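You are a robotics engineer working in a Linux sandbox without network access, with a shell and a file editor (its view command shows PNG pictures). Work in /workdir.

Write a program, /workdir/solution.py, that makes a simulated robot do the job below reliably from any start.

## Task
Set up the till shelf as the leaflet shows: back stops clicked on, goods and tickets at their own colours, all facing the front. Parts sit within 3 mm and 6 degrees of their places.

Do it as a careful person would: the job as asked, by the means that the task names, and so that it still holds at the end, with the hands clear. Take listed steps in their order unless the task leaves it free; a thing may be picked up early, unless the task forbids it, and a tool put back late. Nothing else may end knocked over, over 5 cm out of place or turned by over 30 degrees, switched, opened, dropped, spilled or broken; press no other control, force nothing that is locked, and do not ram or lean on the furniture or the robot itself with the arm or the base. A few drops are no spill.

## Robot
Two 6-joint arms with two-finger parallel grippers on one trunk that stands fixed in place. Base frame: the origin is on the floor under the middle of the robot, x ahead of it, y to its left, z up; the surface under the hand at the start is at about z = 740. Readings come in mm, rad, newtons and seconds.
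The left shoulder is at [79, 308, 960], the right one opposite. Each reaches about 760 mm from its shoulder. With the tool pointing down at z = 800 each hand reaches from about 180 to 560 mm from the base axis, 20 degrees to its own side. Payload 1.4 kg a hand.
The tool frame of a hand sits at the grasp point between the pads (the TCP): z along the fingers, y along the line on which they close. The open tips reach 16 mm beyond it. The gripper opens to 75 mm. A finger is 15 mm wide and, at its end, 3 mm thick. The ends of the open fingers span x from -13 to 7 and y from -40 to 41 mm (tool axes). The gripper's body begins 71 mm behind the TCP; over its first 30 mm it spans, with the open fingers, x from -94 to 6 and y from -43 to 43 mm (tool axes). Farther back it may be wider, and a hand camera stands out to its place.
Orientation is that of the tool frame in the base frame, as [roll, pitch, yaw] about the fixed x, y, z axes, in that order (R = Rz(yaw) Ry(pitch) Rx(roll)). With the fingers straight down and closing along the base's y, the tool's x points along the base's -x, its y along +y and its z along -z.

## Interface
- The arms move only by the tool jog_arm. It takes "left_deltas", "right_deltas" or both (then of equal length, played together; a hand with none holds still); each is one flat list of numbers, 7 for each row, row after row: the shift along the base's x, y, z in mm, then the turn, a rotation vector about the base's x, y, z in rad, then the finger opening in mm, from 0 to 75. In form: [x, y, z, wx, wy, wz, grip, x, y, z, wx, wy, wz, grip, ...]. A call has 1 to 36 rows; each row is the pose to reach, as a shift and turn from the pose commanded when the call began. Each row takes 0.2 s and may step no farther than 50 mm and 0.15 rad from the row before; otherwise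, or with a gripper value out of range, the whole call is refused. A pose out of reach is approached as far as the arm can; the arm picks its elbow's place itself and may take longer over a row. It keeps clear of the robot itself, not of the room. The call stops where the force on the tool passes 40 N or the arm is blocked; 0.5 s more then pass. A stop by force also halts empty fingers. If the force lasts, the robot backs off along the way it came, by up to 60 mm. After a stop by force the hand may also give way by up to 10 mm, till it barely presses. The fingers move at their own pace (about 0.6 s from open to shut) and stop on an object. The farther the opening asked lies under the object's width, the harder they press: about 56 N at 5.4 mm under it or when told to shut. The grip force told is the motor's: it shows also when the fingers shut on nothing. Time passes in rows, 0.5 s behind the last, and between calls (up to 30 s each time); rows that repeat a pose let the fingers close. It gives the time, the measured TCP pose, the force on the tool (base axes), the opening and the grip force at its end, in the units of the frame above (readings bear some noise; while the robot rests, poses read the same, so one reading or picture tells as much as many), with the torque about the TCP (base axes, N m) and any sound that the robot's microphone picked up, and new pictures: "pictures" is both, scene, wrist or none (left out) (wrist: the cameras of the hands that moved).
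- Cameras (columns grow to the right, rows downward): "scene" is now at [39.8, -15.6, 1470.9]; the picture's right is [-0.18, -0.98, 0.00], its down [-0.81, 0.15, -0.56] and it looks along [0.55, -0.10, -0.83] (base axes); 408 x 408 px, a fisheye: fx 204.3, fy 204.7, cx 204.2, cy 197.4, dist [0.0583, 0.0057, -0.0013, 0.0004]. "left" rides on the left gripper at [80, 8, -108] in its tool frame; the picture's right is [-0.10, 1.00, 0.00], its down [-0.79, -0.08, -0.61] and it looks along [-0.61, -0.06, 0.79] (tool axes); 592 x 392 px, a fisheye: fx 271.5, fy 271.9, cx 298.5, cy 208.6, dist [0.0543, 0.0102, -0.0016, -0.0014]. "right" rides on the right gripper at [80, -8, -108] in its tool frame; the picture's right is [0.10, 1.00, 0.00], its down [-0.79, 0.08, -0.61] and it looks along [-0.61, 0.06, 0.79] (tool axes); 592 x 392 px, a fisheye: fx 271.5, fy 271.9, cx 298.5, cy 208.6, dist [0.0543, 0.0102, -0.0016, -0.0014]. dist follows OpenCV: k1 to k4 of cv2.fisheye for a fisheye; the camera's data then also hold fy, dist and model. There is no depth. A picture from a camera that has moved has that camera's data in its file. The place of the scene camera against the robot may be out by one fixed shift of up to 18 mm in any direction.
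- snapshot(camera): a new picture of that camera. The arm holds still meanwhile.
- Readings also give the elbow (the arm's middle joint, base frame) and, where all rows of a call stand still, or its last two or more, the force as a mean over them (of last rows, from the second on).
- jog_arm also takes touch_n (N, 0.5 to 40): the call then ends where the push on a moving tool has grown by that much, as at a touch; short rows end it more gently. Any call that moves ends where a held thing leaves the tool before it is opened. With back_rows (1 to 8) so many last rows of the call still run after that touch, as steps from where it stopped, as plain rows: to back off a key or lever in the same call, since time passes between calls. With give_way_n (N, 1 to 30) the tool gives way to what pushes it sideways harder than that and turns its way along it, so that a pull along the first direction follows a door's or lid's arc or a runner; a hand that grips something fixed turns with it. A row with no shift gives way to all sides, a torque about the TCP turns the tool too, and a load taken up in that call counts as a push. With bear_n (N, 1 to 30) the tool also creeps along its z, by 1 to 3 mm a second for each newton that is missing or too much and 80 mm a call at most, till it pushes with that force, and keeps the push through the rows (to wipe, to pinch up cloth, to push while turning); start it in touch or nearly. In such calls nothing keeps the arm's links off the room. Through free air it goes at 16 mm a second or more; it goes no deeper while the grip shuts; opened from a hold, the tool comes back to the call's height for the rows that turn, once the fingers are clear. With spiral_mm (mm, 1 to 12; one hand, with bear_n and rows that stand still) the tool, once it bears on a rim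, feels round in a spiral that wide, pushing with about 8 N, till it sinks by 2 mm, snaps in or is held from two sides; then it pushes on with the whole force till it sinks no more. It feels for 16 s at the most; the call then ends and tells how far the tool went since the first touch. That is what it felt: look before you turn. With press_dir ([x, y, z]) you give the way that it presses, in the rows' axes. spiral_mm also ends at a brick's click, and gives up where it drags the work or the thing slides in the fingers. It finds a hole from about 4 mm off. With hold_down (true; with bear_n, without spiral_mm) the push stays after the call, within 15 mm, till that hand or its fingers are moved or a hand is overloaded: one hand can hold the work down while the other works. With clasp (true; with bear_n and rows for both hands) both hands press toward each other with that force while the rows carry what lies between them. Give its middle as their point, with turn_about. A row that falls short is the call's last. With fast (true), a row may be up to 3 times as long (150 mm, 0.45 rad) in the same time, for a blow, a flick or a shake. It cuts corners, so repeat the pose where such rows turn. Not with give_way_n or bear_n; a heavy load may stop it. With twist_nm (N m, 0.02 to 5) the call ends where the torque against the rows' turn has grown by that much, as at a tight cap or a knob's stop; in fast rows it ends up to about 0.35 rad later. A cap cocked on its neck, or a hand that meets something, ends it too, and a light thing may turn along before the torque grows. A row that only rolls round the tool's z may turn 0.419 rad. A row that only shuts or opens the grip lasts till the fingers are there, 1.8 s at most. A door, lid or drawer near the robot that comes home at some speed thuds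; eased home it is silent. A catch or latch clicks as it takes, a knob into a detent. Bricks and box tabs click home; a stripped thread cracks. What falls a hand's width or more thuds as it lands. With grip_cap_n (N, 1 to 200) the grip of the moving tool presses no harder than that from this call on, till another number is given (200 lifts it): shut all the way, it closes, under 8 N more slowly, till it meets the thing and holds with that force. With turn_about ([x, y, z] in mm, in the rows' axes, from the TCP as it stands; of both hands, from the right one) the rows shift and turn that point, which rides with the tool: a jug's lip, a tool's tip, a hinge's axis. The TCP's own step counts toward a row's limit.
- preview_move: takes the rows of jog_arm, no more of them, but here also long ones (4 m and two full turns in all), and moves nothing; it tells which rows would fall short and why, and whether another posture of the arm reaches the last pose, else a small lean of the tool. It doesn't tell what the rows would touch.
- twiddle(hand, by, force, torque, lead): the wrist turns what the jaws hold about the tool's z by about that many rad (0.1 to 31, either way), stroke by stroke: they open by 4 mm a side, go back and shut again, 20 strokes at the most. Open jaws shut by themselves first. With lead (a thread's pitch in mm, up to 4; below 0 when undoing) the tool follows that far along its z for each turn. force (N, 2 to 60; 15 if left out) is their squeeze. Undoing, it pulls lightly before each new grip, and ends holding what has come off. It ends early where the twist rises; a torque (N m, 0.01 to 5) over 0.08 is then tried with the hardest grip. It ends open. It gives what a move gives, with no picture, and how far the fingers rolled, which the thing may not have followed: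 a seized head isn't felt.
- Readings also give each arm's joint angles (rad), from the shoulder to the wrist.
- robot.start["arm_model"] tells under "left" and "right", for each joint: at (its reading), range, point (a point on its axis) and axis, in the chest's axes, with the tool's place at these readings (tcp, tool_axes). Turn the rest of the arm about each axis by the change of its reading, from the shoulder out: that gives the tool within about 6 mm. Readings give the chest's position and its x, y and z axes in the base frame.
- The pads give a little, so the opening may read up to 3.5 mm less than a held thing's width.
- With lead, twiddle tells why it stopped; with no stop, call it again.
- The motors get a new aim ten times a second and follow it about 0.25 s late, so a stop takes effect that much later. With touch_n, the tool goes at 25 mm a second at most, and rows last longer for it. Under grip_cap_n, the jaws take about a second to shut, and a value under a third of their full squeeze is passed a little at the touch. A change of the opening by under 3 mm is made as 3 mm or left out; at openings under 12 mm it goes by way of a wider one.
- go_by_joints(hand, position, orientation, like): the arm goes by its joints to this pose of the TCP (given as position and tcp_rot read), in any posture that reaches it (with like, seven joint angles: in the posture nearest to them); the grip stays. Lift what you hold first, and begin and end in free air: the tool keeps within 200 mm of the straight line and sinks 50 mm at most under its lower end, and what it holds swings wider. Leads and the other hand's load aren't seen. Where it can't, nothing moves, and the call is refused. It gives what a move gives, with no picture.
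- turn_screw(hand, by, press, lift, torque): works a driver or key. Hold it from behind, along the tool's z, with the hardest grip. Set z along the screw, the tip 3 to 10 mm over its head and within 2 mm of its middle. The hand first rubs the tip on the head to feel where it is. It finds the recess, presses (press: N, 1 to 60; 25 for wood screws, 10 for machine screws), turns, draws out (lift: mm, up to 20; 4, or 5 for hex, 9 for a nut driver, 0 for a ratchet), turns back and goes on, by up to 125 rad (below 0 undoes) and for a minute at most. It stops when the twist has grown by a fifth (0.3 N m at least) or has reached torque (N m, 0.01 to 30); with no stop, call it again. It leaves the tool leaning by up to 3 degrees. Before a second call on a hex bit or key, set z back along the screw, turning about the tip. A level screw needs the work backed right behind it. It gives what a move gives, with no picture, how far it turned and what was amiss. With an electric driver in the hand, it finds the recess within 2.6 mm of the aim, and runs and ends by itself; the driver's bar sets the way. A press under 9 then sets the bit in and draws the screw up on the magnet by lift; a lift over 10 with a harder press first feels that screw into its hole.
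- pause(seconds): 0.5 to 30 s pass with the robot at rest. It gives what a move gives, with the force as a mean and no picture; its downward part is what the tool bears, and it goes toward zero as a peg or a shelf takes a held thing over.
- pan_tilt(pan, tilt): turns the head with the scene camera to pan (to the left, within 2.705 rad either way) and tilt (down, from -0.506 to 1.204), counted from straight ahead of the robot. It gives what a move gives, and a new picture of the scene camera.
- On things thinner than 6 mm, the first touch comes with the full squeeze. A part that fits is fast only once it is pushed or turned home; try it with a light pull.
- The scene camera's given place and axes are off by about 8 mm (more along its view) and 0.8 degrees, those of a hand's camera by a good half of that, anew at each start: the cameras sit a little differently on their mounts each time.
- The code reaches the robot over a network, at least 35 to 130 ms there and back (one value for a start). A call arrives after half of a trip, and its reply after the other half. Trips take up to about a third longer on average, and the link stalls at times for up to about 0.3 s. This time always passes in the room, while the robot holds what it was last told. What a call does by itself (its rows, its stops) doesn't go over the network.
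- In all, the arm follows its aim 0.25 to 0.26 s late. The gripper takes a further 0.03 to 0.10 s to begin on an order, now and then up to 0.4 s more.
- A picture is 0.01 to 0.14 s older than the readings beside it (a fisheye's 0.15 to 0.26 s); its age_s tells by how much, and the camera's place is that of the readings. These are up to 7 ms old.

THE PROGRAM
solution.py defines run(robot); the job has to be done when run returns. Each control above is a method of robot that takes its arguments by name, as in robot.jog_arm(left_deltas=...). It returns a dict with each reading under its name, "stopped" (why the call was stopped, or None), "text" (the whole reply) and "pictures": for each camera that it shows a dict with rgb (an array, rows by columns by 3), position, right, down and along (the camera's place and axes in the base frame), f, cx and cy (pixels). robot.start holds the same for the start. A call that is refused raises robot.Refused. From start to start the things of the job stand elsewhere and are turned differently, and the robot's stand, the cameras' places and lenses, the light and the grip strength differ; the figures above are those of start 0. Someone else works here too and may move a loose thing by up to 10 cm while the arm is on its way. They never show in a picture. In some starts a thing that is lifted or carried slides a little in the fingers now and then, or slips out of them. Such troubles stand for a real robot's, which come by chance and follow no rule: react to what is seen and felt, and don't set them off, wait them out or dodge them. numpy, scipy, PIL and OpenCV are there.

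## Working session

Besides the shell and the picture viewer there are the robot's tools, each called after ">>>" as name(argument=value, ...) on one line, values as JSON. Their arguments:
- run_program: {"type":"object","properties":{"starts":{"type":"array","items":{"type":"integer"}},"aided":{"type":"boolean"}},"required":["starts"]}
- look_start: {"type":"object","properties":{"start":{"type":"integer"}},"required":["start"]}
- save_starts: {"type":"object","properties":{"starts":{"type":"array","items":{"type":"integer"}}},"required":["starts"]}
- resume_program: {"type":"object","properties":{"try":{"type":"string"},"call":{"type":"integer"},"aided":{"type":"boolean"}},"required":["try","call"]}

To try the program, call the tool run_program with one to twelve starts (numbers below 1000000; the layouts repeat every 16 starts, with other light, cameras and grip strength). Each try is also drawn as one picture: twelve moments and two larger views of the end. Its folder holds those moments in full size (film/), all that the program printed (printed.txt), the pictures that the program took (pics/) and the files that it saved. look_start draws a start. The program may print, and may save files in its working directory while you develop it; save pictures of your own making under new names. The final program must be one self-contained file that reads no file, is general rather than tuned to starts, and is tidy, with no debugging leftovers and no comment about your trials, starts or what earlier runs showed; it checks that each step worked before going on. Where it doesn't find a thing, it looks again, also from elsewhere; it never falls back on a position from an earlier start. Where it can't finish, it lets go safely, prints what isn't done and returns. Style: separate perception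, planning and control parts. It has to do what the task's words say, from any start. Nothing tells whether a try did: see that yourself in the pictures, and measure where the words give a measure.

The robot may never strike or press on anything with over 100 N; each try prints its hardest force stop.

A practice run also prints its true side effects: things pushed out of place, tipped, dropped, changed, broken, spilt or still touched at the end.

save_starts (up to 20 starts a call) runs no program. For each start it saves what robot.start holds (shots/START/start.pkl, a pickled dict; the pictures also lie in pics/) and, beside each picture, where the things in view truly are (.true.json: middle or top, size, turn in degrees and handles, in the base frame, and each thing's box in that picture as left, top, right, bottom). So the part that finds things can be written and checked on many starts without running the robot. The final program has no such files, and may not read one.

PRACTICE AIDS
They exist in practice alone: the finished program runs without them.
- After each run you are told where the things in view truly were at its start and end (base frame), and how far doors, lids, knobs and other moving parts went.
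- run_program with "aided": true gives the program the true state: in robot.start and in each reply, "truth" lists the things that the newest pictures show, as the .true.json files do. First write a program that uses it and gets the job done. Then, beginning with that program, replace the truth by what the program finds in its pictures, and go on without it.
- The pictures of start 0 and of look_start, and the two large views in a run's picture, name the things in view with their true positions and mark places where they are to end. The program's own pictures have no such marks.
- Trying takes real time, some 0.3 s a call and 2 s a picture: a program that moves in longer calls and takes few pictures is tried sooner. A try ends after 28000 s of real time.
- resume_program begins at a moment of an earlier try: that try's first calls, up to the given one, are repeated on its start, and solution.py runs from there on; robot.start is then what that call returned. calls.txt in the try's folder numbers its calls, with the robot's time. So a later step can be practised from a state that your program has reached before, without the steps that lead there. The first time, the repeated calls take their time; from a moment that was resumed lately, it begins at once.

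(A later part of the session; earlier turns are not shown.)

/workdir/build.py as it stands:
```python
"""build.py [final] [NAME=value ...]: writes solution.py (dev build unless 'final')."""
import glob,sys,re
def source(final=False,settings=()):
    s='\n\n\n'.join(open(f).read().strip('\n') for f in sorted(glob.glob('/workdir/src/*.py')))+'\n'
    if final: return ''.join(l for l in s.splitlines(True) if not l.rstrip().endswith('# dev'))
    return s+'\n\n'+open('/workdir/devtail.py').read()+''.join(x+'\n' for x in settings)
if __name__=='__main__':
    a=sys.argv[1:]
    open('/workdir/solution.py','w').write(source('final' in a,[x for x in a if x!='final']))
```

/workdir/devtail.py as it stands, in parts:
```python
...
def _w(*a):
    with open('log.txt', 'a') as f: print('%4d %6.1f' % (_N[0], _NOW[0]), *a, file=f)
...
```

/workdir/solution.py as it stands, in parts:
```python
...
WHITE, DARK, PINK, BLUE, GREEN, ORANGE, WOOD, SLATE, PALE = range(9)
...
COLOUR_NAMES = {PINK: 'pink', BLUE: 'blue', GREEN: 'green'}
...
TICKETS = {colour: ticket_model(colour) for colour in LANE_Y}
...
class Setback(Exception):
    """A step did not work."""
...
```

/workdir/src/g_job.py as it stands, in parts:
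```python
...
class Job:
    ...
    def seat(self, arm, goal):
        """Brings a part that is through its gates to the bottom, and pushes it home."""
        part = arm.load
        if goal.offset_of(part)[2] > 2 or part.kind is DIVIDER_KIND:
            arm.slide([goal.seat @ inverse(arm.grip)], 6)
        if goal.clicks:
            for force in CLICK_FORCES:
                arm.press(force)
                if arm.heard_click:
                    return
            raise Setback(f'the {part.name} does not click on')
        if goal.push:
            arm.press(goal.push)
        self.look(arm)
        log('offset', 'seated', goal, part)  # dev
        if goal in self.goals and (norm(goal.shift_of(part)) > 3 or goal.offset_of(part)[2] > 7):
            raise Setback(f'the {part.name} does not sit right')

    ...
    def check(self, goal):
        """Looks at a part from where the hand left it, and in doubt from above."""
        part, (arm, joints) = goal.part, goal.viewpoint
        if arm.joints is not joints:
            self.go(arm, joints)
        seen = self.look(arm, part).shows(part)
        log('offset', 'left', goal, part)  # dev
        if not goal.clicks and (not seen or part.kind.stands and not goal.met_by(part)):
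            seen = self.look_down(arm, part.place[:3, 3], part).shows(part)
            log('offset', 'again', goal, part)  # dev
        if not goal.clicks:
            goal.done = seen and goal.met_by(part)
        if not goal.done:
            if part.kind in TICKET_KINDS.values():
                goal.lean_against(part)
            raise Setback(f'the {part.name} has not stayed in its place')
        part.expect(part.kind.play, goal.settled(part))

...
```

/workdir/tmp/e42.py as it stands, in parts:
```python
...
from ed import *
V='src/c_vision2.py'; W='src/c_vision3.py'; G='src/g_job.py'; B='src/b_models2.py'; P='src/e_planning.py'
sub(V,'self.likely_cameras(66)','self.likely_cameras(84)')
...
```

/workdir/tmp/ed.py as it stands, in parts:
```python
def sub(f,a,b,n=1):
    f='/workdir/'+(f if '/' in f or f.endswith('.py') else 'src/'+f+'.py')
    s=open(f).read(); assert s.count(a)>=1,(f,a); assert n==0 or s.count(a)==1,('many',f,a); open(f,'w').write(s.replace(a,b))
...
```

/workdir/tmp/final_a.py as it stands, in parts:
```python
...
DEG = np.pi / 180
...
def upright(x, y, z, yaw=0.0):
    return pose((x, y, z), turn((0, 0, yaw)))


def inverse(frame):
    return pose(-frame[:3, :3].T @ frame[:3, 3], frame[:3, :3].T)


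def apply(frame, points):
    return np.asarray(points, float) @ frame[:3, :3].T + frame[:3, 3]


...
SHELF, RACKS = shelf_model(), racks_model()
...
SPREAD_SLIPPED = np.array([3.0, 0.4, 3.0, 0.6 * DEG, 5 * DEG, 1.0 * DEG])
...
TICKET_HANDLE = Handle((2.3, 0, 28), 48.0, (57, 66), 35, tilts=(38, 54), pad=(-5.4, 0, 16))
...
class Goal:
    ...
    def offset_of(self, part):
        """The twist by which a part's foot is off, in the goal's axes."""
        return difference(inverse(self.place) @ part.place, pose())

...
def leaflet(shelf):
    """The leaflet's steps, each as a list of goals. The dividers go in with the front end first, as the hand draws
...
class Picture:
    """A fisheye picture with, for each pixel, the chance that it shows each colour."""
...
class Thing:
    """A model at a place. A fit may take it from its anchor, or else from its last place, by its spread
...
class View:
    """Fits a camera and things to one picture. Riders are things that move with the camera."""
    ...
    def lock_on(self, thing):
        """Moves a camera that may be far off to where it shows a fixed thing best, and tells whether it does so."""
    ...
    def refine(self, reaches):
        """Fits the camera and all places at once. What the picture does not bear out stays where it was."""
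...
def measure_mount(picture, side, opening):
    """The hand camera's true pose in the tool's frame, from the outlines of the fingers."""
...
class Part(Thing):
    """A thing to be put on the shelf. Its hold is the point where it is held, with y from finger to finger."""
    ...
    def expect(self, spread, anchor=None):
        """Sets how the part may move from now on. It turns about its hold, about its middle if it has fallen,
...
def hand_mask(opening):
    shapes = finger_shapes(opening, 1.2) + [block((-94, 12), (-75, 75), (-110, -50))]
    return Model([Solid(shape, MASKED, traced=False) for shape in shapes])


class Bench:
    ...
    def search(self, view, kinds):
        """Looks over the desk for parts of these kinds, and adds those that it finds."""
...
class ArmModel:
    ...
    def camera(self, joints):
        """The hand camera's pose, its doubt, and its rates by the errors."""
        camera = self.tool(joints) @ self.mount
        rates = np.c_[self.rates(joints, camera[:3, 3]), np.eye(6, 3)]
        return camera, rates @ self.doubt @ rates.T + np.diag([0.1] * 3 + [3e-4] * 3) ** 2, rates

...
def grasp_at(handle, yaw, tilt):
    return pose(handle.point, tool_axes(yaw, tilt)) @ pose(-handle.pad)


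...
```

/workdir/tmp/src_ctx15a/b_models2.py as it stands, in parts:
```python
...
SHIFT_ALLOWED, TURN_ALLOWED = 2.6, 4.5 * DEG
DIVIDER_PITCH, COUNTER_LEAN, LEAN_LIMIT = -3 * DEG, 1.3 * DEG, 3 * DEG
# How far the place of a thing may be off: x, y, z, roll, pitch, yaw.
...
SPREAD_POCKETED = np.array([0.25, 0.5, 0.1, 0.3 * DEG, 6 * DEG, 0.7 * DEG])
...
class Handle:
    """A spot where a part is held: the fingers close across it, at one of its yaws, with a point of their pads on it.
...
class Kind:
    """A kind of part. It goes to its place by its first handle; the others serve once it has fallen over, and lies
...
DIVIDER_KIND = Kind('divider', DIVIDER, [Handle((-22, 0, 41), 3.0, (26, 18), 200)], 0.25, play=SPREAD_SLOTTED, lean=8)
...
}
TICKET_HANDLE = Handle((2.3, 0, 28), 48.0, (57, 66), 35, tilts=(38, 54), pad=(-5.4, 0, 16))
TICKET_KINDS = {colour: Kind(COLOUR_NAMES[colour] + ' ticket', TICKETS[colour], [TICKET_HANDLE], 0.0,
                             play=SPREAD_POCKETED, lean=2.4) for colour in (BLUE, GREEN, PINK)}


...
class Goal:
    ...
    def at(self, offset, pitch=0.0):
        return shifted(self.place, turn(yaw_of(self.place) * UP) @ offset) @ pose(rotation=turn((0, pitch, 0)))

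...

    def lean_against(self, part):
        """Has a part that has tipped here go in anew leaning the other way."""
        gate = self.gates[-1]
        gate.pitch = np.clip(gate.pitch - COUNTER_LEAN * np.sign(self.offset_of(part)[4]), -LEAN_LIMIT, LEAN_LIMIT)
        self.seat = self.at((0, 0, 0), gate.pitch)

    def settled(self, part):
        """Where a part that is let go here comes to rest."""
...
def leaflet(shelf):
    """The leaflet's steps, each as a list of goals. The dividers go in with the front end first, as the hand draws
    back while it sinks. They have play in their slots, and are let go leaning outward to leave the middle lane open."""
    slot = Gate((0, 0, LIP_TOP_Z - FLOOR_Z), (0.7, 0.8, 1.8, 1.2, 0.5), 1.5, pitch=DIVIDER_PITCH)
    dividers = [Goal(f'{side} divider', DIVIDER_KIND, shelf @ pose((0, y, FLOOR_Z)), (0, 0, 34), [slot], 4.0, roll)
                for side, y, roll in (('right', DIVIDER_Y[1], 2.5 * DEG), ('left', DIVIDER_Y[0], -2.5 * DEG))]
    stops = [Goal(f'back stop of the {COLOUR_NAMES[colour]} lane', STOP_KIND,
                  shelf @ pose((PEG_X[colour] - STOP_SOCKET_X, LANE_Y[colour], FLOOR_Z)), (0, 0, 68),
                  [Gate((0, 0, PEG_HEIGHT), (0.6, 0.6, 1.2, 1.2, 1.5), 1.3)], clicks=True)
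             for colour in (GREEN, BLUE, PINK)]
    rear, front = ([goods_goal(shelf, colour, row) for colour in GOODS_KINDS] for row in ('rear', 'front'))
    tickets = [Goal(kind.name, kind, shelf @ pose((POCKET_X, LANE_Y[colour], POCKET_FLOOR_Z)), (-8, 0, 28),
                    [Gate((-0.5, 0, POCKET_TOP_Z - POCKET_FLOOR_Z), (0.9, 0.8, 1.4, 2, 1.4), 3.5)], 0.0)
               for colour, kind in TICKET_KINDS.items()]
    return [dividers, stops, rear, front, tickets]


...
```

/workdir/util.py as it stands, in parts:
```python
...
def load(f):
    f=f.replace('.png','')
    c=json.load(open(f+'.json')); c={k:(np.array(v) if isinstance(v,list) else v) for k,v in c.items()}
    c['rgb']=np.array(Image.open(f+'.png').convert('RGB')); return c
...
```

View /workdir/tmp/a.png

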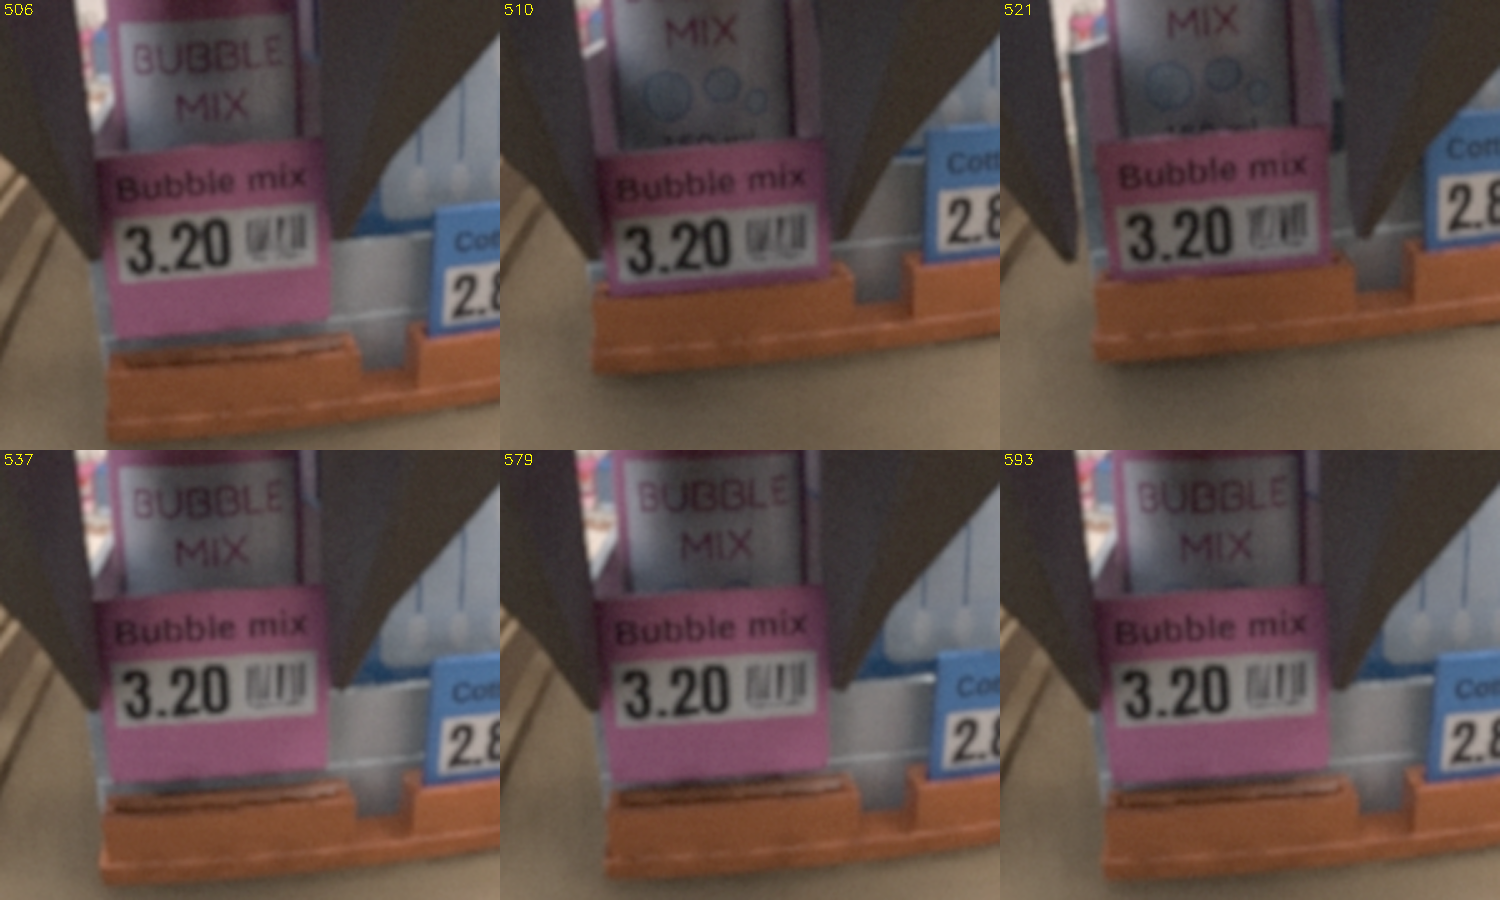

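```bash
cd /workdir && cat > tmp/t41.py <<'E'
import re,sys,glob
for d in sorted(glob.glob('runs/%s_start*'%sys.argv[1])):
    L=open(d+'/log.txt').read().split('\n'); out=[]; n=0
    for l in L:
        if 'route' in l: n=0
        if 'pulse' in l: n+=1
        m=re.search(r'OFF (lined|seen) (\w+) ticket \[(.*?)\] \[(.*?)\]',l)
        if m:
            p=[float(x) for x in m[3].split()]
            if m[1]=='lined': out.append('| %s n%d x%.1f z%.1f'%(m[2][0],n,p[0],p[2]-11.9)); n=0
            else: out.append('>%.0f'%p[2])
    print(d[-3:],' '.join(out))
E
python tmp/t41.py 037
cat > tmp/t42.py <<'E'
import sys; sys.path.insert(0,'/workdir')
from dev import *
run=sys.argv[1]; sx,sy=float(sys.argv[2]),float(sys.argv[3]); held=sys.argv[4]=='held'
S=upright(sx+6,sy,740); steps=leaflet(S)
mount=measure_mount(Picture(util.load(run+'/pics/000_left.png')),'left',75.0)
for k in map(int,sys.argv[5:]):
    pic=Picture(util.load(run+'/pics/%03d_left.png'%k)); shelf=Thing('shelf',SHELF,S)
    parts=[Part(g.kind,g.place,g.kind.play) for g in steps[0]+steps[3]+steps[4]]
    t=parts[-1]; g=steps[4][-1]
    for p in parts: p.expect(p.kind.play,p.place)
    doubt=np.diag([15,15,15,3*DEG,3*DEG,3*DEG])**2
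    hand=Thing('hand',hand_mask(48 if held else 66),pic.reported@inverse(mount)); riders=[hand]
    if held:
        t.place=hand.place@inverse(grasp_at(TICKET_HANDLE,0,38*DEG)); t.expect(SPREAD_SLIPPED,t.place); riders.append(t); parts=parts[:-1]
    v=View(pic,pic.reported,doubt,[shelf]+parts,riders)
    ok=v.lock_on(shelf); v.refine((8,6,4,3,2,1.5)); v.refine((3,2,1.5,1.5))
    tool=v.camera@inverse(mount); tip=apply(inverse(S)@tool,[(-5.4,25.4,16)])[0]
    o=g.offset_of(t); print(k,ok,'sup %.2f/%.2f'%(v.support[shelf],v.support.get(t,0)),'pink off',o[:3],o[3:]/DEG,'tip',tip,'others',[round(gg.offset_of(p)[4]/DEG,1) for gg,p in zip(steps[4][:2],parts[5:7])])
E
python tmp/t42.py runs/038_start166 484 300 held 499 506 510 529 537 545 552 559 571 579 586 593 595 599; python tmp/t42.py runs/038_start157 534 -50 free 1402 1404
```

```text
144 | b n2 x1.3 z6.8 >2 | b n2 x1.3 z5.4 >1 | b n2 x1.7 z7.0 >2 | b n1 x0.8 z6.5 >2 | g n2 x-0.0 z3.7 >3 | p n2 x1.9 z6.0 >2 | p n1 x1.9 z6.6 >4 | p n1 x1.4 z5.5 >2 | p n6 x0.4 z6.6 >3 | p n1 x0.6 z5.4 >4 | p n8 x1.8 z5.6 >4 | p n1 x1.9 z5.6 >5 | p n1 x2.8 z7.4 >12 | p n25 x-0.1 z3.2 >11 | p n3 x-0.4 z3.7 >10 >9 >9 | p n19 x2.5 z5.1 >12 | p n2 x0.7 z6.2 >10 >9 >8 | p n6 x1.7 z4.4 >8 >8 >8 | p n2 x1.2 z5.5 >9 >8 >7 | p n23 x1.7 z4.6 >11 | p n5 x1.0 z4.3 >11 | p n3 x0.6 z6.2 >9 >9 >9 | p n11 x1.5 z3.9 >9 >9 >8 | p n12 x1.2 z6.3 >8 >8 >8 | p n12 x0.2 z3.9 >8 >8 >7
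145 | b n2 x1.4 z6.7 >2 | g n0 x0.5 z3.5 >3 | p n2 x0.5 z3.6 >4
146 | b n5 x0.5 z3.5 >5 | g n3 x0.4 z3.3 >4 | g n1 x0.6 z6.6 >2 | p n1 x2.3 z6.3 >3 | p n1 x2.1 z6.3 >4
147 | b n2 x1.1 z4.7 >2 | g n1 x0.8 z4.7 >3 | p n2 x1.0 z5.0 >2
148 | b n5 x0.3 z6.0 >5 | g n9 x0.0 z6.1 >2 | g n2 x2.3 z5.0 >5 | p n3 x0.7 z3.1 >4 | p n2 x0.2 z3.7 >5
149 | b n5 x0.7 z3.3 >7 | b n5 x2.6 z4.6 >4 | b n0 x4.2 z6.8 >4 | b n2 x3.5 z5.9 >4 | g n0 x2.4 z5.0 >4 | p n0 x2.3 z4.9 >7
150 | b n0 x3.5 z5.8 >5 | g n3 x2.5 z4.5 >4 | g n2 x1.9 z3.8 >5 | g n0 x3.2 z6.2 >6 | g n4 x3.3 z6.1 >5 | p n0 x1.7 z3.0 >5 | g n4 x3.2 z5.7 >6
151 | b n2 x-0.0 z3.4 >3 | g n2 x0.4 z4.2 >0 | g n5 x-0.5 z3.0 >2 | g n10 x1.4 z5.5 >4 | p n4 x0.8 z4.7 >2
152 | b n5 x0.7 z5.5 >6 | g n0 x0.2 z5.2 >3 | p n4 x1.6 z4.3 >2
153 | b n4 x-0.2 z4.4 >3 | b n3 x1.3 z5.1 >1 | b n1 x1.5 z5.1 >2 | g n3 x0.4 z4.3 >2 | p n2 x0.7 z4.1 >2 | p n2 x2.6 z7.9 >4
154 | b n1 x2.2 z4.4 >7 | b n0 x2.6 z5.0 >4 | g n2 x3.3 z5.1 >4 | g n0 x2.2 z4.9 >5 | g n3 x2.5 z4.9 >6 | g n3 x3.2 z5.0 >4 | p n2 x2.3 z4.6 >4
155 | b n2 x1.7 z6.8 >1 | b n2 x1.3 z7.5 >4 | b n4 x0.5 z3.1 >5 | b n1 x0.8 z4.4 >4 | g n5 x0.6 z3.3 >3 | g n3 x1.4 z6.3 >1 | p n0 x1.5 z5.0 >8 | b n4 x1.4 z5.2 >3
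499 True sup 0.64/0.87 pink off [ 1.9  2.1 16.9] [ 0.1 -0.5  0.4] tip [-88.4 104.4  54.2] others [np.float64(-0.6), np.float64(0.3)]
506 True sup 0.63/0.89 pink off [ 2.1  1.5 17.2] [-0.5 -0.5  0.1] tip [-88.1 104.0  54.2] others [np.float64(-0.2), np.float64(0.4)]
510 True sup 0.70/0.93 pink off [-2.0  0.6  1.0] [0.2 0.3 0.3] tip [-91.4 102.7  38.2] others [np.float64(0.4), np.float64(-0.5)]
529 True sup 0.69/0.94 pink off [-5.8  1.8 30.6] [ 0.8 -1.3 -0.5] tip [-95.3 103.6  66.6] others [np.float64(0.0), np.float64(0.3)]
537 True sup 0.58/0.88 pink off [ 0.3  1.2 17.8] [-0.2  0.4  0.2] tip [-88.9 103.4  53.3] others [np.float64(-0.5), np.float64(0.4)]
545 True sup 0.74/0.87 pink off [-0.6  0.6 14.7] [-0.4  0.4 -0.2] tip [-89.4 102.9  49.9] others [np.float64(-0.6), np.float64(-0.1)]
552 True sup 0.66/0.89 pink off [-0.8  0.8 16.2] [-0.4  2.4  0.1] tip [-89.2 103.1  51.7] others [np.float64(-0.9), np.float64(0.1)]
559 True sup 0.72/0.95 pink off [-0.7  0.7 16.3] [-0.5  2.0  0.1] tip [-89.1 103.1  51.7] others [np.float64(-0.8), np.float64(-0.1)]
571 True sup 0.62/0.79 pink off [-0.4  2.5 17.1] [-0.6  1.9  0.3] tip [-89.0 105.0  52.5] others [np.float64(-0.6), np.float64(0.1)]
579 True sup 0.67/0.94 pink off [-0.9  2.3 16.6] [-0.4  2.7  0.3] tip [-89.2 104.6  52.0] others [np.float64(-0.5), np.float64(0.1)]
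586 True sup 0.70/0.89 pink off [-1.3  2.1 16.6] [-0.5  3.4  0.4] tip [-89.3 104.5  52.0] others [np.float64(-0.6), np.float64(0.0)]
593 True sup 0.66/0.93 pink off [-1.0  1.8 16.7] [-0.9  3.0  0.1] tip [-89.1 104.4  51.9] others [np.float64(-0.8), np.float64(0.1)]
595 True sup 0.63/0.95 pink off [-3.0  1.0 10.2] [-1.1  3.8  0.1] tip [-90.5 103.7  45.2] others [np.float64(-1.1), np.float64(-0.0)]
599 True sup 0.62/0.94 pink off [-3.0  0.9 10.3] [-1.1  3.5  0.0] tip [-90.4 103.6  45.1] others [np.float64(-1.1), np.float64(0.0)]
1402 True sup 0.87/0.90 pink off [-0.2 -0.1 -0.0] [ 0.0  2.0 -0.1] tip [-112.8  102.8   97.8] others [np.float64(-1.1), np.float64(0.2)]
1404 True sup 0.86/0.94 pink off [-0.3 -0.1 -0.0] [ 0.0  2.0 -0.1] tip [-112.9  102.6   98.4] others [np.float64(-1.0), np.float64(0.4)]
```

```bash
cd /workdir && cat > tmp/t43.py <<'E'
import sys; sys.path.insert(0,'/workdir')
from dev import *
for d in sorted(glob.glob('runs/%s_start*'%sys.argv[1])):
    L=[e for e in pickle.load(open(d+'/log.pkl','rb')) if e[0]=='look']; out=[]; seq=[]
    for e in L+[None]:
        name=e and e[10] is not None and [t[0] for t in e[11] if t[3] and t[0]!='hand'][0]
        if name and 'ticket' in name:
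            g=inverse(e[10]); tip=apply(g,(-5.4,0,16)); tilt=np.arctan2(g[0,2],-g[2,2])/DEG; seq.append((name[0],tip[0],tip[2],tilt))
        elif seq:
            a,b=seq[0],seq[-1]; out.append('%s %.1f/%.0f/%.0f>%.1f/%.0f'%(a[0],a[1],a[2],a[3],b[1],b[3])+(' N%d'%len(seq) if len(seq)>8 else '')); seq=[]
    print(d[-3:],' | '.join(out))
E
python tmp/t43.py 037; grep "OFF.*pink ticket" runs/037_start144/log.txt | sed -n '42,60p' | cut -c1-90
```

```text
144 b 1.8/28/37>1.8/38 | b 2.8/29/37>2.8/37 | b 1.8/29/42>1.7/42 | b 1.0/26/42>1.2/42 | g 3.0/28/38>2.9/38 | p 1.7/28/38>1.5/38 | p 2.4/26/42>2.4/42 | p 1.8/28/42>1.7/43 | p 2.1/28/38>1.9/39 | p 2.5/28/39>2.8/39 | p 0.1/28/38>0.1/38 | p 1.4/28/38>1.5/38 | p 2.7/28/39>2.8/39 N32 | p 2.1/28/38>2.4/39 N31
145 b 2.6/29/38>2.2/39 | g 1.5/28/48>1.8/47 | p 3.0/29/38>2.9/38
146 b 1.7/28/38>2.0/38 | g 3.1/29/39>3.1/38 | g 1.7/28/41>1.4/41 | p 2.3/28/38>2.1/37 | p 1.9/28/39>2.0/39
147 b 3.0/28/38>3.2/39 | g 2.7/30/38>3.1/39 | p 3.2/29/39>3.2/39
148 b 2.7/28/38>2.7/38 | g 1.5/27/43>1.5/43 | g 1.7/29/42>1.5/42 | p 2.0/27/38>2.2/38 | p 2.1/29/38>2.3/39
149 b 2.9/29/38>3.0/38 | b 1.8/27/37>1.8/37 | b 2.8/28/42>2.3/42 | b 1.9/29/37>1.8/38 | g 2.7/28/37>2.0/37 | p 2.3/27/38>2.2/38
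150 b 2.5/28/37>2.5/37 | g 2.9/28/38>3.0/38 | g 2.2/28/37>2.3/38 | g 1.4/27/41>1.0/41 | g 2.5/27/42>2.0/42 | p 2.2/28/37>2.2/37 | g 2.9/29/43>2.7/42
151 b 1.6/26/38>2.0/38 | g 1.7/28/38>2.4/38 | g 2.0/28/42>1.8/43 | g 2.9/27/36>2.6/36 | p 2.4/27/38>2.3/38
152 b 2.9/29/38>2.7/38 | g 2.0/28/38>1.9/38 | p 2.2/29/38>1.9/38
153 b 2.9/28/38>2.8/38 | b 1.9/29/37>1.6/37 | b 2.1/28/42>2.0/42 | g 3.0/27/38>2.9/38 | p 2.5/29/38>2.2/38 | p 1.8/26/42>1.6/42
154 b 1.4/29/38>1.9/40 | b 2.5/28/37>2.4/38 | g 2.6/28/38>3.1/39 | g 2.9/28/37>3.2/38 | g 1.8/26/36>2.1/37 | g 1.4/27/42>1.3/43 | p 1.7/29/38>1.8/39
155 b 2.4/27/37>2.1/37 | b 1.1/30/42>1.0/42 | b 2.1/29/37>1.8/37 | b 2.5/29/37>2.4/37 | g 2.4/29/38>2.3/38 | g 2.1/28/41>1.7/41 | p 3.3/27/38>3.0/37 | b 2.1/26/42>1.9/42
 659  889.6 OFF seen pink ticket [-0.4 -2.1 11.3] [ 0.4  1.7 -0.5] 
 663  894.0 OFF lined pink ticket [-0.4 -0.7 15.6] [0.4 2.3 0.5] 
 664  896.3 OFF plunged pink ticket [-2.1  0.8  8.4] [1.0 2.7 0.5] 
 665  896.3 OFF seen pink ticket [-1.3  0.9  9.8] [0.9 2.8 0.5] 
 666  900.0 OFF plunged pink ticket [-1.1  1.3  9.2] [1.3 2.6 0.7] 
 667  900.0 OFF seen pink ticket [-1.0  1.2  9.4] [1.2 2.4 0.7] 
 668  903.6 OFF plunged pink ticket [-0.4  1.5  9.4] [1.3 2.3 0.8] 
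 669  903.6 OFF seen pink ticket [-0.9  1.3  9.3] [1.4 2.3 0.7] 
 689  926.2 OFF lined pink ticket [ 2.5 -2.2 17.0] [0.7 1.2 0.2] 
 690  928.4 OFF plunged pink ticket [ 1.3 -2.5 10.4] [0.9 1.5 0.0] 
 691  928.4 OFF seen pink ticket [ 2.6 -2.2 11.6] [0.9 0.0 0.0] 
 693  930.5 OFF lined pink ticket [ 0.7 -1.5 18.1] [1.0 1.6 0.0] 
 694  932.9 OFF plunged pink ticket [-1.8  0.6  8.3] [1.8 2.2 0.1] 
 695  932.9 OFF seen pink ticket [-0.7  0.6  9.7] [1.6 1.8 0.2] 
 696  936.6 OFF plunged pink ticket [-0.4  1.3  8.6] [2.0 1.5 0.3] 
 697  936.6 OFF seen pink ticket [-0.6  1.0  8.8] [2.0 1.8 0.4] 
 698  940.2 OFF plunged pink ticket [0.2 1.2 8.7] [2.1 1.6 0.4] 
 699  940.2 OFF seen pink ticket [-0.4  1.0  8.5] [2.1 1.7 0.4] 
 703  944.6 OFF lined pink ticket [ 1.7 -2.1 16.3] [1.2 0.6 0.4] 
```

```bash
cd /workdir && cp -r src tmp/src_final_a && python - <<'E'
import sys; sys.path.insert(0,'tmp')
from ed import sub
f='src/b_models2.py'
sub(f,"DIVIDER_PITCH, COUNTER_LEAN, LEAN_LIMIT = -3 * DEG, 1.3 * DEG, 3 * DEG","DIVIDER_PITCH = -3 * DEG")
sub(f,'''TICKET_HANDLE = Handle((2.3, 0, 28), 48.0, (57, 66), 35, tilts=(38, 54), pad=(-5.4, 0, 16))
TICKET_KINDS = {colour: Kind(COLOUR_NAMES[colour] + ' ticket', TICKETS[colour], [TICKET_HANDLE], 0.0,
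                             play=SPREAD_POCKETED, lean=2.4) for colour in (BLUE, GREEN, PINK)}
''','''# The outer finger on the pink ticket stands before the shelf's side wall, so it has to slope away more.
TICKET_TILT, TICKET_PITCH = {BLUE: 38, GREEN: 38, PINK: 43}, {BLUE: 0.0, GREEN: 0.0, PINK: -2.5 * DEG}
TICKET_KINDS = {colour: Kind(COLOUR_NAMES[colour] + ' ticket', TICKETS[colour],
                             [Handle((2.3, 0, 28), 48.0, (57, 66), 35, tilts=(tilt, 54), pad=(-5.4, 0, 16))], 0.0,
                             play=SPREAD_POCKETED, lean=2.4) for colour, tilt in TICKET_TILT.items()}
''')
sub(f,'''    def lean_against(self, part):
        """Has a part that has tipped here go in anew leaning the other way."""
        gate = self.gates[-1]
        gate.pitch = np.clip(gate.pitch - COUNTER_LEAN * np.sign(self.offset_of(part)[4]), -LEAN_LIMIT, LEAN_LIMIT)
        self.seat = self.at((0, 0, 0), gate.pitch)

''','')
sub(f,'''(0.9, 0.8, 1.4, 2, 1.4), 3.5)], 0.0)
               for colour, kind in TICKET_KINDS.items()]''','''(0.9, 0.8, 1.4, 2, 1.4), 3.5,
                          pitch=TICKET_PITCH[colour])], 0.0)
               for colour, kind in TICKET_KINDS.items()]''')
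f='src/g_job.py'
sub(f,'''            if part.kind in TICKET_KINDS.values():
                goal.lean_against(part)
''','')
sub(f,"if goal.offset_of(part)[2] > 2 or part.kind is DIVIDER_KIND:","if goal.offset_of(part)[2] > 2 or goal.gates[-1].pitch:")
E
cat > exp18.py <<'E'
ONLY=['pink ticket']; LIMIT=250
_K=[0]; _check=Job.check
def _chk(self, goal):
    _K[0]+=1
    try: _check(self, goal)
    finally:
        _w('VARIANT', round(goal.gates[0].pitch/DEG,1))
        goal.gates[0].pitch=[-2.5*DEG,0.0][_K[0]%2]
    if _K[0]<6: goal.done=False; raise Setback('forced')
Job.check=_chk
Job.check_tickets=lambda self, step: None
Job.work_on=(lambda f: lambda self, goal: f(self, goal) if _K[0]<6 else setattr(goal,'done',True))(Job.work_on)
import builtins
def print(*a,**k):
    if k or 'wall' in str(a[0]) or 'Error' in str(a[0]): builtins.print(*a,**k)
E
python build.py "$(cat exp18.py)" && python -c "import ast;ast.parse(open('solution.py').read())" && grep -n "TICKET_HANDLE" src/*.py; for d in runs/037_start* runs/035_start*; do echo -n "$(grep -c 'OFF lined' $d/log.txt)/$(grep -c 'OFF seated.*ticket' $d/log.txt) "; done
```

```text
53/14 28/3 30/5 32/3 30/5 31/6 32/7 30/5 27/3 31/6 32/7 49/8 15/0 30/4 33/5 24/0 33/8 29/4 29/4 31/6 35/5 33/6 
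```

>>> run_program(starts=[166,157,144,145,149,154,158,159])

```text
start 166: the program ran to its end; ended at 251 s after 204 calls; force stops 0; side effects: none; picture: runs/039_start166/film.png
truly, at the start (base frame, mm): shelf divider middle [490.0, 503.0, 775.0], turned -90.0 degrees; shelf divider middle [490.0, 457.0, 775.0], turned -90.0 degrees; bubble mix bottle middle [490.0, 137.0, 801.0], turned -86.0 degrees; bubble mix bottle middle [680.0, 10.0, 801.0], turned -80.0 degrees; pink price ticket middle [535.0, 575.0, 769.0], turned -90.0 degrees; cotton bud box middle [593.0, 100.0, 799.0], turned -80.0 degrees; cotton bud box middle [296.0, 85.0, 799.0], turned -101.0 degrees; blue price ticket middle [415.0, 575.0, 769.0], turned -90.0 degrees; hand gel bottle middle [387.0, 107.0, 803.0], turned -96.0 degrees; hand gel bottle middle [524.0, 35.0, 803.0], turned -96.0 degrees; green price ticket middle [475.0, 575.0, 769.0], turned -90.0 degrees; back stop middle [354.0, 675.0, 774.0], turned -73.0 degrees; back stop middle [604.0, 584.0, 774.0], turned -87.0 degrees; back stop middle [567.0, 706.0, 774.0], turned -98.0 degrees; till shelf middle [484.0, 300.0, 774.0], turned -90.0 degrees
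truly, at the end (base frame, mm): shelf divider middle [490.0, 503.0, 775.0], turned -90.0 degrees; shelf divider middle [490.0, 457.0, 775.0], turned -90.0 degrees; bubble mix bottle middle [490.0, 137.0, 801.0], turned -86.0 degrees; bubble mix bottle middle [680.0, 10.0, 801.0], turned -80.0 degrees; pink price ticket middle [397.0, 377.0, 769.0], turned -90.0 degrees; cotton bud box middle [593.0, 100.0, 799.0], turned -80.0 degrees; cotton bud box middle [296.0, 85.0, 799.0], turned -101.0 degrees; blue price ticket middle [415.0, 575.0, 769.0], turned -90.0 degrees; hand gel bottle middle [387.0, 107.0, 803.0], turned -96.0 degrees; hand gel bottle middle [524.0, 35.0, 803.0], turned -96.0 degrees; green price ticket middle [475.0, 575.0, 769.0], turned -90.0 degrees; back stop middle [604.0, 584.0, 774.0], turned -87.0 degrees; back stop middle [567.0, 706.0, 774.0], turned -98.0 degrees; till shelf middle [484.0, 300.0, 774.0], turned -90.0 degrees; leaflet middle [788.0, 277.0, 873.0], turned -82.0 degrees
in call
    if _NOW[0] > LIMIT or time.time() - _T0 > 7000: raise RuntimeError('dev limit')
                                                    ^^^^^^^^^^^^^^^^^^^^^^^^^^^^^^^
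RuntimeError: dev limit

wall 430 s, sim 252 s, calls 204

start 157: the program ran to its end; ended at 171 s after 141 calls; force stops 0; side effects: none; picture: runs/039_start157/film.png
truly, at the start (base frame, mm): shelf divider middle [540.0, 153.0, 775.0], turned -90.0 degrees; shelf divider middle [540.0, 107.0, 775.0], turned -90.0 degrees; bubble mix bottle middle [558.0, -218.0, 801.0], turned -117.0 degrees; bubble mix bottle middle [638.0, -377.0, 801.0], turned -101.0 degrees; pink price ticket middle [585.0, 225.0, 769.0], turned -90.0 degrees; cotton bud box middle [666.0, -246.0, 799.0], turned -95.0 degrees; cotton bud box middle [443.0, -359.0, 799.0], turned -80.0 degrees; blue price ticket middle [465.0, 225.0, 769.0], turned -90.0 degrees; hand gel bottle middle [454.0, -223.0, 803.0], turned -80.0 degrees; hand gel bottle middle [537.0, -302.0, 803.0], turned -80.0 degrees; green price ticket middle [525.0, 225.0, 769.0], turned -90.0 degrees; back stop middle [430.0, 353.0, 774.0], turned -92.0 degrees; back stop middle [486.0, 303.0, 774.0], turned -86.0 degrees; back stop middle [672.0, 178.0, 774.0], turned -93.0 degrees; till shelf middle [534.0, -50.0, 774.0], turned -90.0 degrees
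truly, at the end (base frame, mm): shelf divider middle [540.0, 153.0, 775.0], turned -90.0 degrees; shelf divider middle [540.0, 107.0, 775.0], turned -90.0 degrees; bubble mix bottle middle [558.0, -218.0, 801.0], turned -117.0 degrees; bubble mix bottle middle [638.0, -377.0, 801.0], turned -101.0 degrees; pink price ticket middle [447.0, 27.0, 769.0], turned -90.0 degrees; cotton bud box middle [666.0, -246.0, 799.0], turned -95.0 degrees; cotton bud box middle [443.0, -359.0, 799.0], turned -80.0 degrees; blue price ticket middle [465.0, 225.0, 769.0], turned -90.0 degrees; hand gel bottle middle [454.0, -223.0, 803.0], turned -80.0 degrees; hand gel bottle middle [537.0, -302.0, 803.0], turned -80.0 degrees; green price ticket middle [525.0, 225.0, 769.0], turned -90.0 degrees; back stop middle [430.0, 353.0, 774.0], turned -92.0 degrees; back stop middle [486.0, 303.0, 774.0], turned -86.0 degrees; back stop middle [672.0, 178.0, 774.0], turned -93.0 degrees
wall 311 s, sim 171 s, calls 141

start 144: the program ran to its end; ended at 190 s after 167 calls; force stops 0; side effects: none; picture: runs/039_start144/film.png
truly, at the start (base frame, mm): shelf divider middle [540.0, 153.0, 775.0], turned -90.0 degrees; shelf divider middle [540.0, 107.0, 775.0], turned -90.0 degrees; bubble mix bottle middle [539.0, -269.0, 801.0], turned -85.0 degrees; bubble mix bottle middle [639.0, -370.0, 801.0], turned -102.0 degrees; pink price ticket middle [585.0, 225.0, 769.0], turned -90.0 degrees; cotton bud box middle [637.0, -256.0, 799.0], turned -115.0 degrees; cotton bud box middle [435.0, -390.0, 799.0], turned -98.0 degrees; blue price ticket middle [465.0, 225.0, 769.0], turned -90.0 degrees; hand gel bottle middle [465.0, -243.0, 803.0], turned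 -109.0 degrees; hand gel bottle middle [540.0, -378.0, 803.0], turned -106.0 degrees; green price ticket middle [525.0, 225.0, 769.0], turned -90.0 degrees; back stop middle [443.0, 295.0, 774.0], turned -82.0 degrees; back stop middle [540.0, 312.0, 774.0], turned -81.0 degrees; back stop middle [727.0, 272.0, 774.0], turned -95.0 degrees; till shelf middle [534.0, -50.0, 774.0], turned -90.0 degrees
truly, at the end (base frame, mm): shelf divider middle [540.0, 153.0, 775.0], turned -90.0 degrees; shelf divider middle [540.0, 107.0, 775.0], turned -90.0 degrees; bubble mix bottle middle [539.0, -269.0, 801.0], turned -85.0 degrees; bubble mix bottle middle [639.0, -370.0, 801.0], turned -102.0 degrees; pink price ticket middle [448.0, 27.0, 769.0], turned -90.0 degrees; cotton bud box middle [637.0, -256.0, 799.0], turned -115.0 degrees; cotton bud box middle [435.0, -390.0, 799.0], turned -98.0 degrees; blue price ticket middle [465.0, 225.0, 769.0], turned -90.0 degrees; hand gel bottle middle [465.0, -243.0, 803.0], turned -109.0 degrees; hand gel bottle middle [540.0, -378.0, 803.0], turned -106.0 degrees; green price ticket middle [525.0, 225.0, 769.0], turned -90.0 degrees; back stop middle [443.0, 295.0, 774.0], turned -82.0 degrees; back stop middle [540.0, 312.0, 774.0], turned -81.0 degrees; back stop middle [727.0, 272.0, 774.0], turned -95.0 degrees
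wall 353 s, sim 190 s, calls 167

start 145: the program ran to its end; ended at 154 s after 129 calls; force stops 0; side effects: none; picture: runs/039_start145/film.png
truly, at the start (base frame, mm): shelf divider middle [540.0, 103.0, 775.0], turned -90.0 degrees; shelf divider middle [540.0, 57.0, 775.0], turned -90.0 degrees; bubble mix bottle middle [561.0, -310.0, 801.0], turned -85.0 degrees; bubble mix bottle middle [690.0, -368.0, 801.0], turned -86.0 degrees; pink price ticket middle [585.0, 175.0, 769.0], turned -90.0 degrees; cotton bud box middle [716.0, -191.0, 799.0], turned -89.0 degrees; cotton bud box middle [440.0, -405.0, 799.0], turned -59.0 degrees; blue price ticket middle [465.0, 175.0, 769.0], turned -90.0 degrees; hand gel bottle middle [404.0, -278.0, 803.0], turned -114.0 degrees; hand gel bottle middle [536.0, -414.0, 803.0], turned -83.0 degrees; green price ticket middle [525.0, 175.0, 769.0], turned -90.0 degrees; back stop middle [363.0, 213.0, 774.0], turned -60.0 degrees; back stop middle [516.0, 283.0, 774.0], turned -106.0 degrees; back stop middle [689.0, 176.0, 774.0], turned -105.0 degrees
truly, at the end (base frame, mm): shelf divider middle [540.0, 103.0, 775.0], turned -90.0 degrees; shelf divider middle [540.0, 57.0, 775.0], turned -90.0 degrees; bubble mix bottle middle [561.0, -310.0, 801.0], turned -85.0 degrees; bubble mix bottle middle [690.0, -368.0, 801.0], turned -86.0 degrees; pink price ticket middle [448.0, -23.0, 769.0], turned -90.0 degrees; cotton bud box middle [716.0, -191.0, 799.0], turned -89.0 degrees; cotton bud box middle [440.0, -405.0, 799.0], turned -59.0 degrees; blue price ticket middle [465.0, 175.0, 769.0], turned -90.0 degrees; hand gel bottle middle [404.0, -278.0, 803.0], turned -114.0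 degrees; hand gel bottle middle [536.0, -414.0, 803.0], turned -83.0 degrees; green price ticket middle [525.0, 175.0, 769.0], turned -90.0 degrees; back stop middle [363.0, 213.0, 774.0], turned -60.0 degrees; back stop middle [516.0, 283.0, 774.0], turned -106.0 degrees; back stop middle [689.0, 176.0, 774.0], turned -105.0 degrees
wall 290 s, sim 154 s, calls 129

start 149: the program ran to its end; ended at 182 s after 133 calls; force stops 0; side effects: none; picture: runs/039_start149/film.png
truly, at the start (base frame, mm): shelf divider middle [490.0, 503.0, 775.0], turned -90.0 degrees; shelf divider middle [490.0, 457.0, 775.0], turned -90.0 degrees; bubble mix bottle middle [490.0, 143.0, 801.0], turned -100.0 degrees; bubble mix bottle middle [667.0, -4.0, 801.0], turned -93.0 degrees; pink price ticket middle [535.0, 575.0, 769.0], turned -90.0 degrees; cotton bud box middle [655.0, 231.0, 799.0], turned -66.0 degrees; cotton bud box middle [481.0, 22.0, 799.0], turned -69.0 degrees; blue price ticket middle [415.0, 575.0, 769.0], turned -90.0 degrees; hand gel bottle middle [305.0, 195.0, 803.0], turned -64.0 degrees; hand gel bottle middle [401.0, 116.0, 803.0], turned -103.0 degrees; green price ticket middle [475.0, 575.0, 769.0], turned -90.0 degrees; back stop middle [332.0, 690.0, 774.0], turned -115.0 degrees; back stop middle [605.0, 558.0, 774.0], turned -56.0 degrees; back stop middle [647.0, 643.0, 774.0], turned -59.0 degrees; till shelf middle [484.0, 300.0, 774.0], turned -90.0 degrees
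truly, at the end (base frame, mm): shelf divider middle [490.0, 503.0, 775.0], turned -90.0 degrees; shelf divider middle [490.0, 457.0, 775.0], turned -90.0 degrees; bubble mix bottle middle [490.0, 143.0, 801.0], turned -100.0 degrees; bubble mix bottle middle [667.0, -4.0, 801.0], turned -93.0 degrees; pink price ticket middle [398.0, 377.0, 769.0], turned -89.0 degrees; cotton bud box middle [655.0, 231.0, 799.0], turned -66.0 degrees; cotton bud box middle [481.0, 22.0, 799.0], turned -69.0 degrees; blue price ticket middle [415.0, 575.0, 769.0], turned -90.0 degrees; hand gel bottle middle [305.0, 195.0, 803.0], turned -64.0 degrees; hand gel bottle middle [401.0, 116.0, 803.0], turned -103.0 degrees; green price ticket middle [475.0, 575.0, 769.0], turned -90.0 degrees; back stop middle [332.0, 690.0, 774.0], turned -115.0 degrees; back stop middle [605.0, 558.0, 774.0], turned -56.0 degrees; back stop middle [647.0, 643.0, 774.0], turned -59.0 degrees
wall 324 s, sim 182 s, calls 133

start 154: the program ran to its end; ended at 188 s after 143 calls; force stops 0; side effects: none; picture: runs/039_start154/film.png
truly, at the start (base frame, mm): shelf divider middle [490.0, 503.0, 775.0], turned -90.0 degrees; shelf divider middle [490.0, 457.0, 775.0], turned -90.0 degrees; bubble mix bottle middle [509.0, 84.0, 801.0], turned -106.0 degrees; bubble mix bottle middle [620.0, -3.0, 801.0], turned -71.0 degrees; pink price ticket middle [535.0, 575.0, 769.0], turned -90.0 degrees; cotton bud box middle [589.0, 132.0, 799.0], turned -93.0 degrees; cotton bud box middle [409.0, 113.0, 799.0], turned -68.0 degrees; blue price ticket middle [415.0, 575.0, 769.0], turned -90.0 degrees; hand gel bottle middle [324.0, 158.0, 803.0], turned -125.0 degrees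; hand gel bottle middle [490.0, 0.0, 803.0], turned -73.0 degrees; green price ticket middle [475.0, 575.0, 769.0], turned -90.0 degrees; back stop middle [301.0, 661.0, 774.0], turned -122.0 degrees; back stop middle [352.0, 654.0, 774.0], turned -88.0 degrees; back stop middle [634.0, 689.0, 774.0], turned -92.0 degrees
truly, at the end (base frame, mm): shelf divider middle [490.0, 503.0, 775.0], turned -90.0 degrees; shelf divider middle [490.0, 457.0, 775.0], turned -90.0 degrees; bubble mix bottle middle [509.0, 84.0, 801.0], turned -106.0 degrees; bubble mix bottle middle [620.0, -3.0, 801.0], turned -71.0 degrees; pink price ticket middle [398.0, 378.0, 769.0], turned -89.0 degrees; cotton bud box middle [589.0, 132.0, 799.0], turned -93.0 degrees; cotton bud box middle [409.0, 113.0, 799.0], turned -68.0 degrees; blue price ticket middle [415.0, 575.0, 769.0], turned -90.0 degrees; hand gel bottle middle [324.0, 158.0, 803.0], turned -125.0 degrees; hand gel bottle middle [490.0, 0.0, 803.0], turned -73.0 degrees; green price ticket middle [475.0, 575.0, 769.0], turned -90.0 degrees; back stop middle [301.0, 661.0, 774.0], turned -122.0 degrees; back stop middle [352.0, 654.0, 774.0], turned -88.0 degrees; back stop middle [634.0, 689.0, 774.0], turned -92.0 degrees
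wall 320 s, sim 188 s, calls 143

start 158: the program ran to its end; ended at 165 s after 129 calls; force stops 0; side effects: none; picture: runs/039_start158/film.png
truly, at the start (base frame, mm): shelf divider middle [540.0, 103.0, 775.0], turned -90.0 degrees; shelf divider middle [540.0, 57.0, 775.0], turned -90.0 degrees; bubble mix bottle middle [566.0, -305.0, 801.0], turned -105.0 degrees; bubble mix bottle middle [703.0, -393.0, 801.0], turned -103.0 degrees; pink price ticket middle [585.0, 175.0, 769.0], turned -90.0 degrees; cotton bud box middle [685.0, -215.0, 799.0], turned -125.0 degrees; cotton bud box middle [385.0, -402.0, 799.0], turned -85.0 degrees; blue price ticket middle [465.0, 175.0, 769.0], turned -90.0 degrees; hand gel bottle middle [431.0, -265.0, 803.0], turned -128.0 degrees; hand gel bottle middle [548.0, -446.0, 803.0], turned -118.0 degrees; green price ticket middle [525.0, 175.0, 769.0], turned -90.0 degrees; back stop middle [441.0, 268.0, 774.0], turned -61.0 degrees; back stop middle [505.0, 255.0, 774.0], turned -72.0 degrees; back stop middle [625.0, 241.0, 774.0], turned -129.0 degrees; till shelf middle [534.0, -100.0, 774.0], turned -90.0 degrees
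truly, at the end (base frame, mm): shelf divider middle [540.0, 103.0, 775.0], turned -90.0 degrees; shelf divider middle [540.0, 57.0, 775.0], turned -90.0 degrees; bubble mix bottle middle [566.0, -305.0, 801.0], turned -105.0 degrees; bubble mix bottle middle [703.0, -393.0, 801.0], turned -103.0 degrees; pink price ticket middle [448.0, -23.0, 769.0], turned -90.0 degrees; cotton bud box middle [685.0, -215.0, 799.0], turned -125.0 degrees; cotton bud box middle [385.0, -402.0, 799.0], turned -85.0 degrees; blue price ticket middle [465.0, 175.0, 769.0], turned -90.0 degrees; hand gel bottle middle [431.0, -265.0, 803.0], turned -128.0 degrees; hand gel bottle middle [548.0, -446.0, 803.0], turned -118.0 degrees; green price ticket middle [525.0, 175.0, 769.0], turned -90.0 degrees; back stop middle [441.0, 268.0, 774.0], turned -61.0 degrees; back stop middle [505.0, 255.0, 774.0], turned -72.0 degrees; back stop middle [625.0, 241.0, 774.0], turned -129.0 degrees
wall 307 s, sim 165 s, calls 129

start 159: the program ran to its end; ended at 252 s after 194 calls; force stops 0; side effects: none; picture: runs/039_start159/film.png
truly, at the start (base frame, mm): shelf divider middle [490.0, 503.0, 775.0], turned -90.0 degrees; shelf divider middle [490.0, 457.0, 775.0], turned -90.0 degrees; bubble mix bottle middle [492.0, 131.0, 801.0], turned -93.0 degrees; bubble mix bottle middle [630.0, -12.0, 801.0], turned -104.0 degrees; pink price ticket middle [535.0, 575.0, 769.0], turned -90.0 degrees; cotton bud box middle [574.0, 87.0, 799.0], turned -129.0 degrees; cotton bud box middle [320.0, 84.0, 799.0], turned -99.0 degrees; blue price ticket middle [415.0, 575.0, 769.0], turned -90.0 degrees; hand gel bottle middle [403.0, 117.0, 803.0], turned -113.0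 degrees; hand gel bottle middle [513.0, -35.0, 803.0], turned -120.0 degrees; green price ticket middle [475.0, 575.0, 769.0], turned -90.0 degrees; back stop middle [291.0, 552.0, 774.0], turned -91.0 degrees; back stop middle [347.0, 645.0, 774.0], turned -57.0 degrees; back stop middle [557.0, 642.0, 774.0], turned -98.0 degrees; till shelf middle [484.0, 300.0, 774.0], turned -90.0 degrees
truly, at the end (base frame, mm): shelf divider middle [490.0, 503.0, 775.0], turned -90.0 degrees; shelf divider middle [490.0, 457.0, 775.0], turned -90.0 degrees; bubble mix bottle middle [492.0, 131.0, 801.0], turned -93.0 degrees; bubble mix bottle middle [630.0, -12.0, 801.0], turned -104.0 degrees; pink price ticket middle [397.0, 377.0, 769.0], turned -90.0 degrees; cotton bud box middle [574.0, 87.0, 799.0], turned -129.0 degrees; cotton bud box middle [320.0, 84.0, 799.0], turned -99.0 degrees; blue price ticket middle [415.0, 575.0, 769.0], turned -90.0 degrees; hand gel bottle middle [403.0, 117.0, 803.0], turned -113.0 degrees; hand gel bottle middle [513.0, -35.0, 803.0], turned -120.0 degrees; green price ticket middle [475.0, 575.0, 769.0], turned -90.0 degrees; back stop middle [291.0, 552.0, 774.0], turned -91.0 degrees; back stop middle [347.0, 645.0, 774.0], turned -57.0 degrees; back stop middle [557.0, 642.0, 774.0], turned -98.0 degrees; till shelf middle [484.0, 300.0, 774.0], turned -90.0 degrees
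in call
    if _NOW[0] > LIMIT or time.time() - _T0 > 7000: raise RuntimeError('dev limit')
                                                    ^^^^^^^^^^^^^^^^^^^^^^^^^^^^^^^
RuntimeError: dev limit

wall 420 s, sim 252 s, calls 194
```

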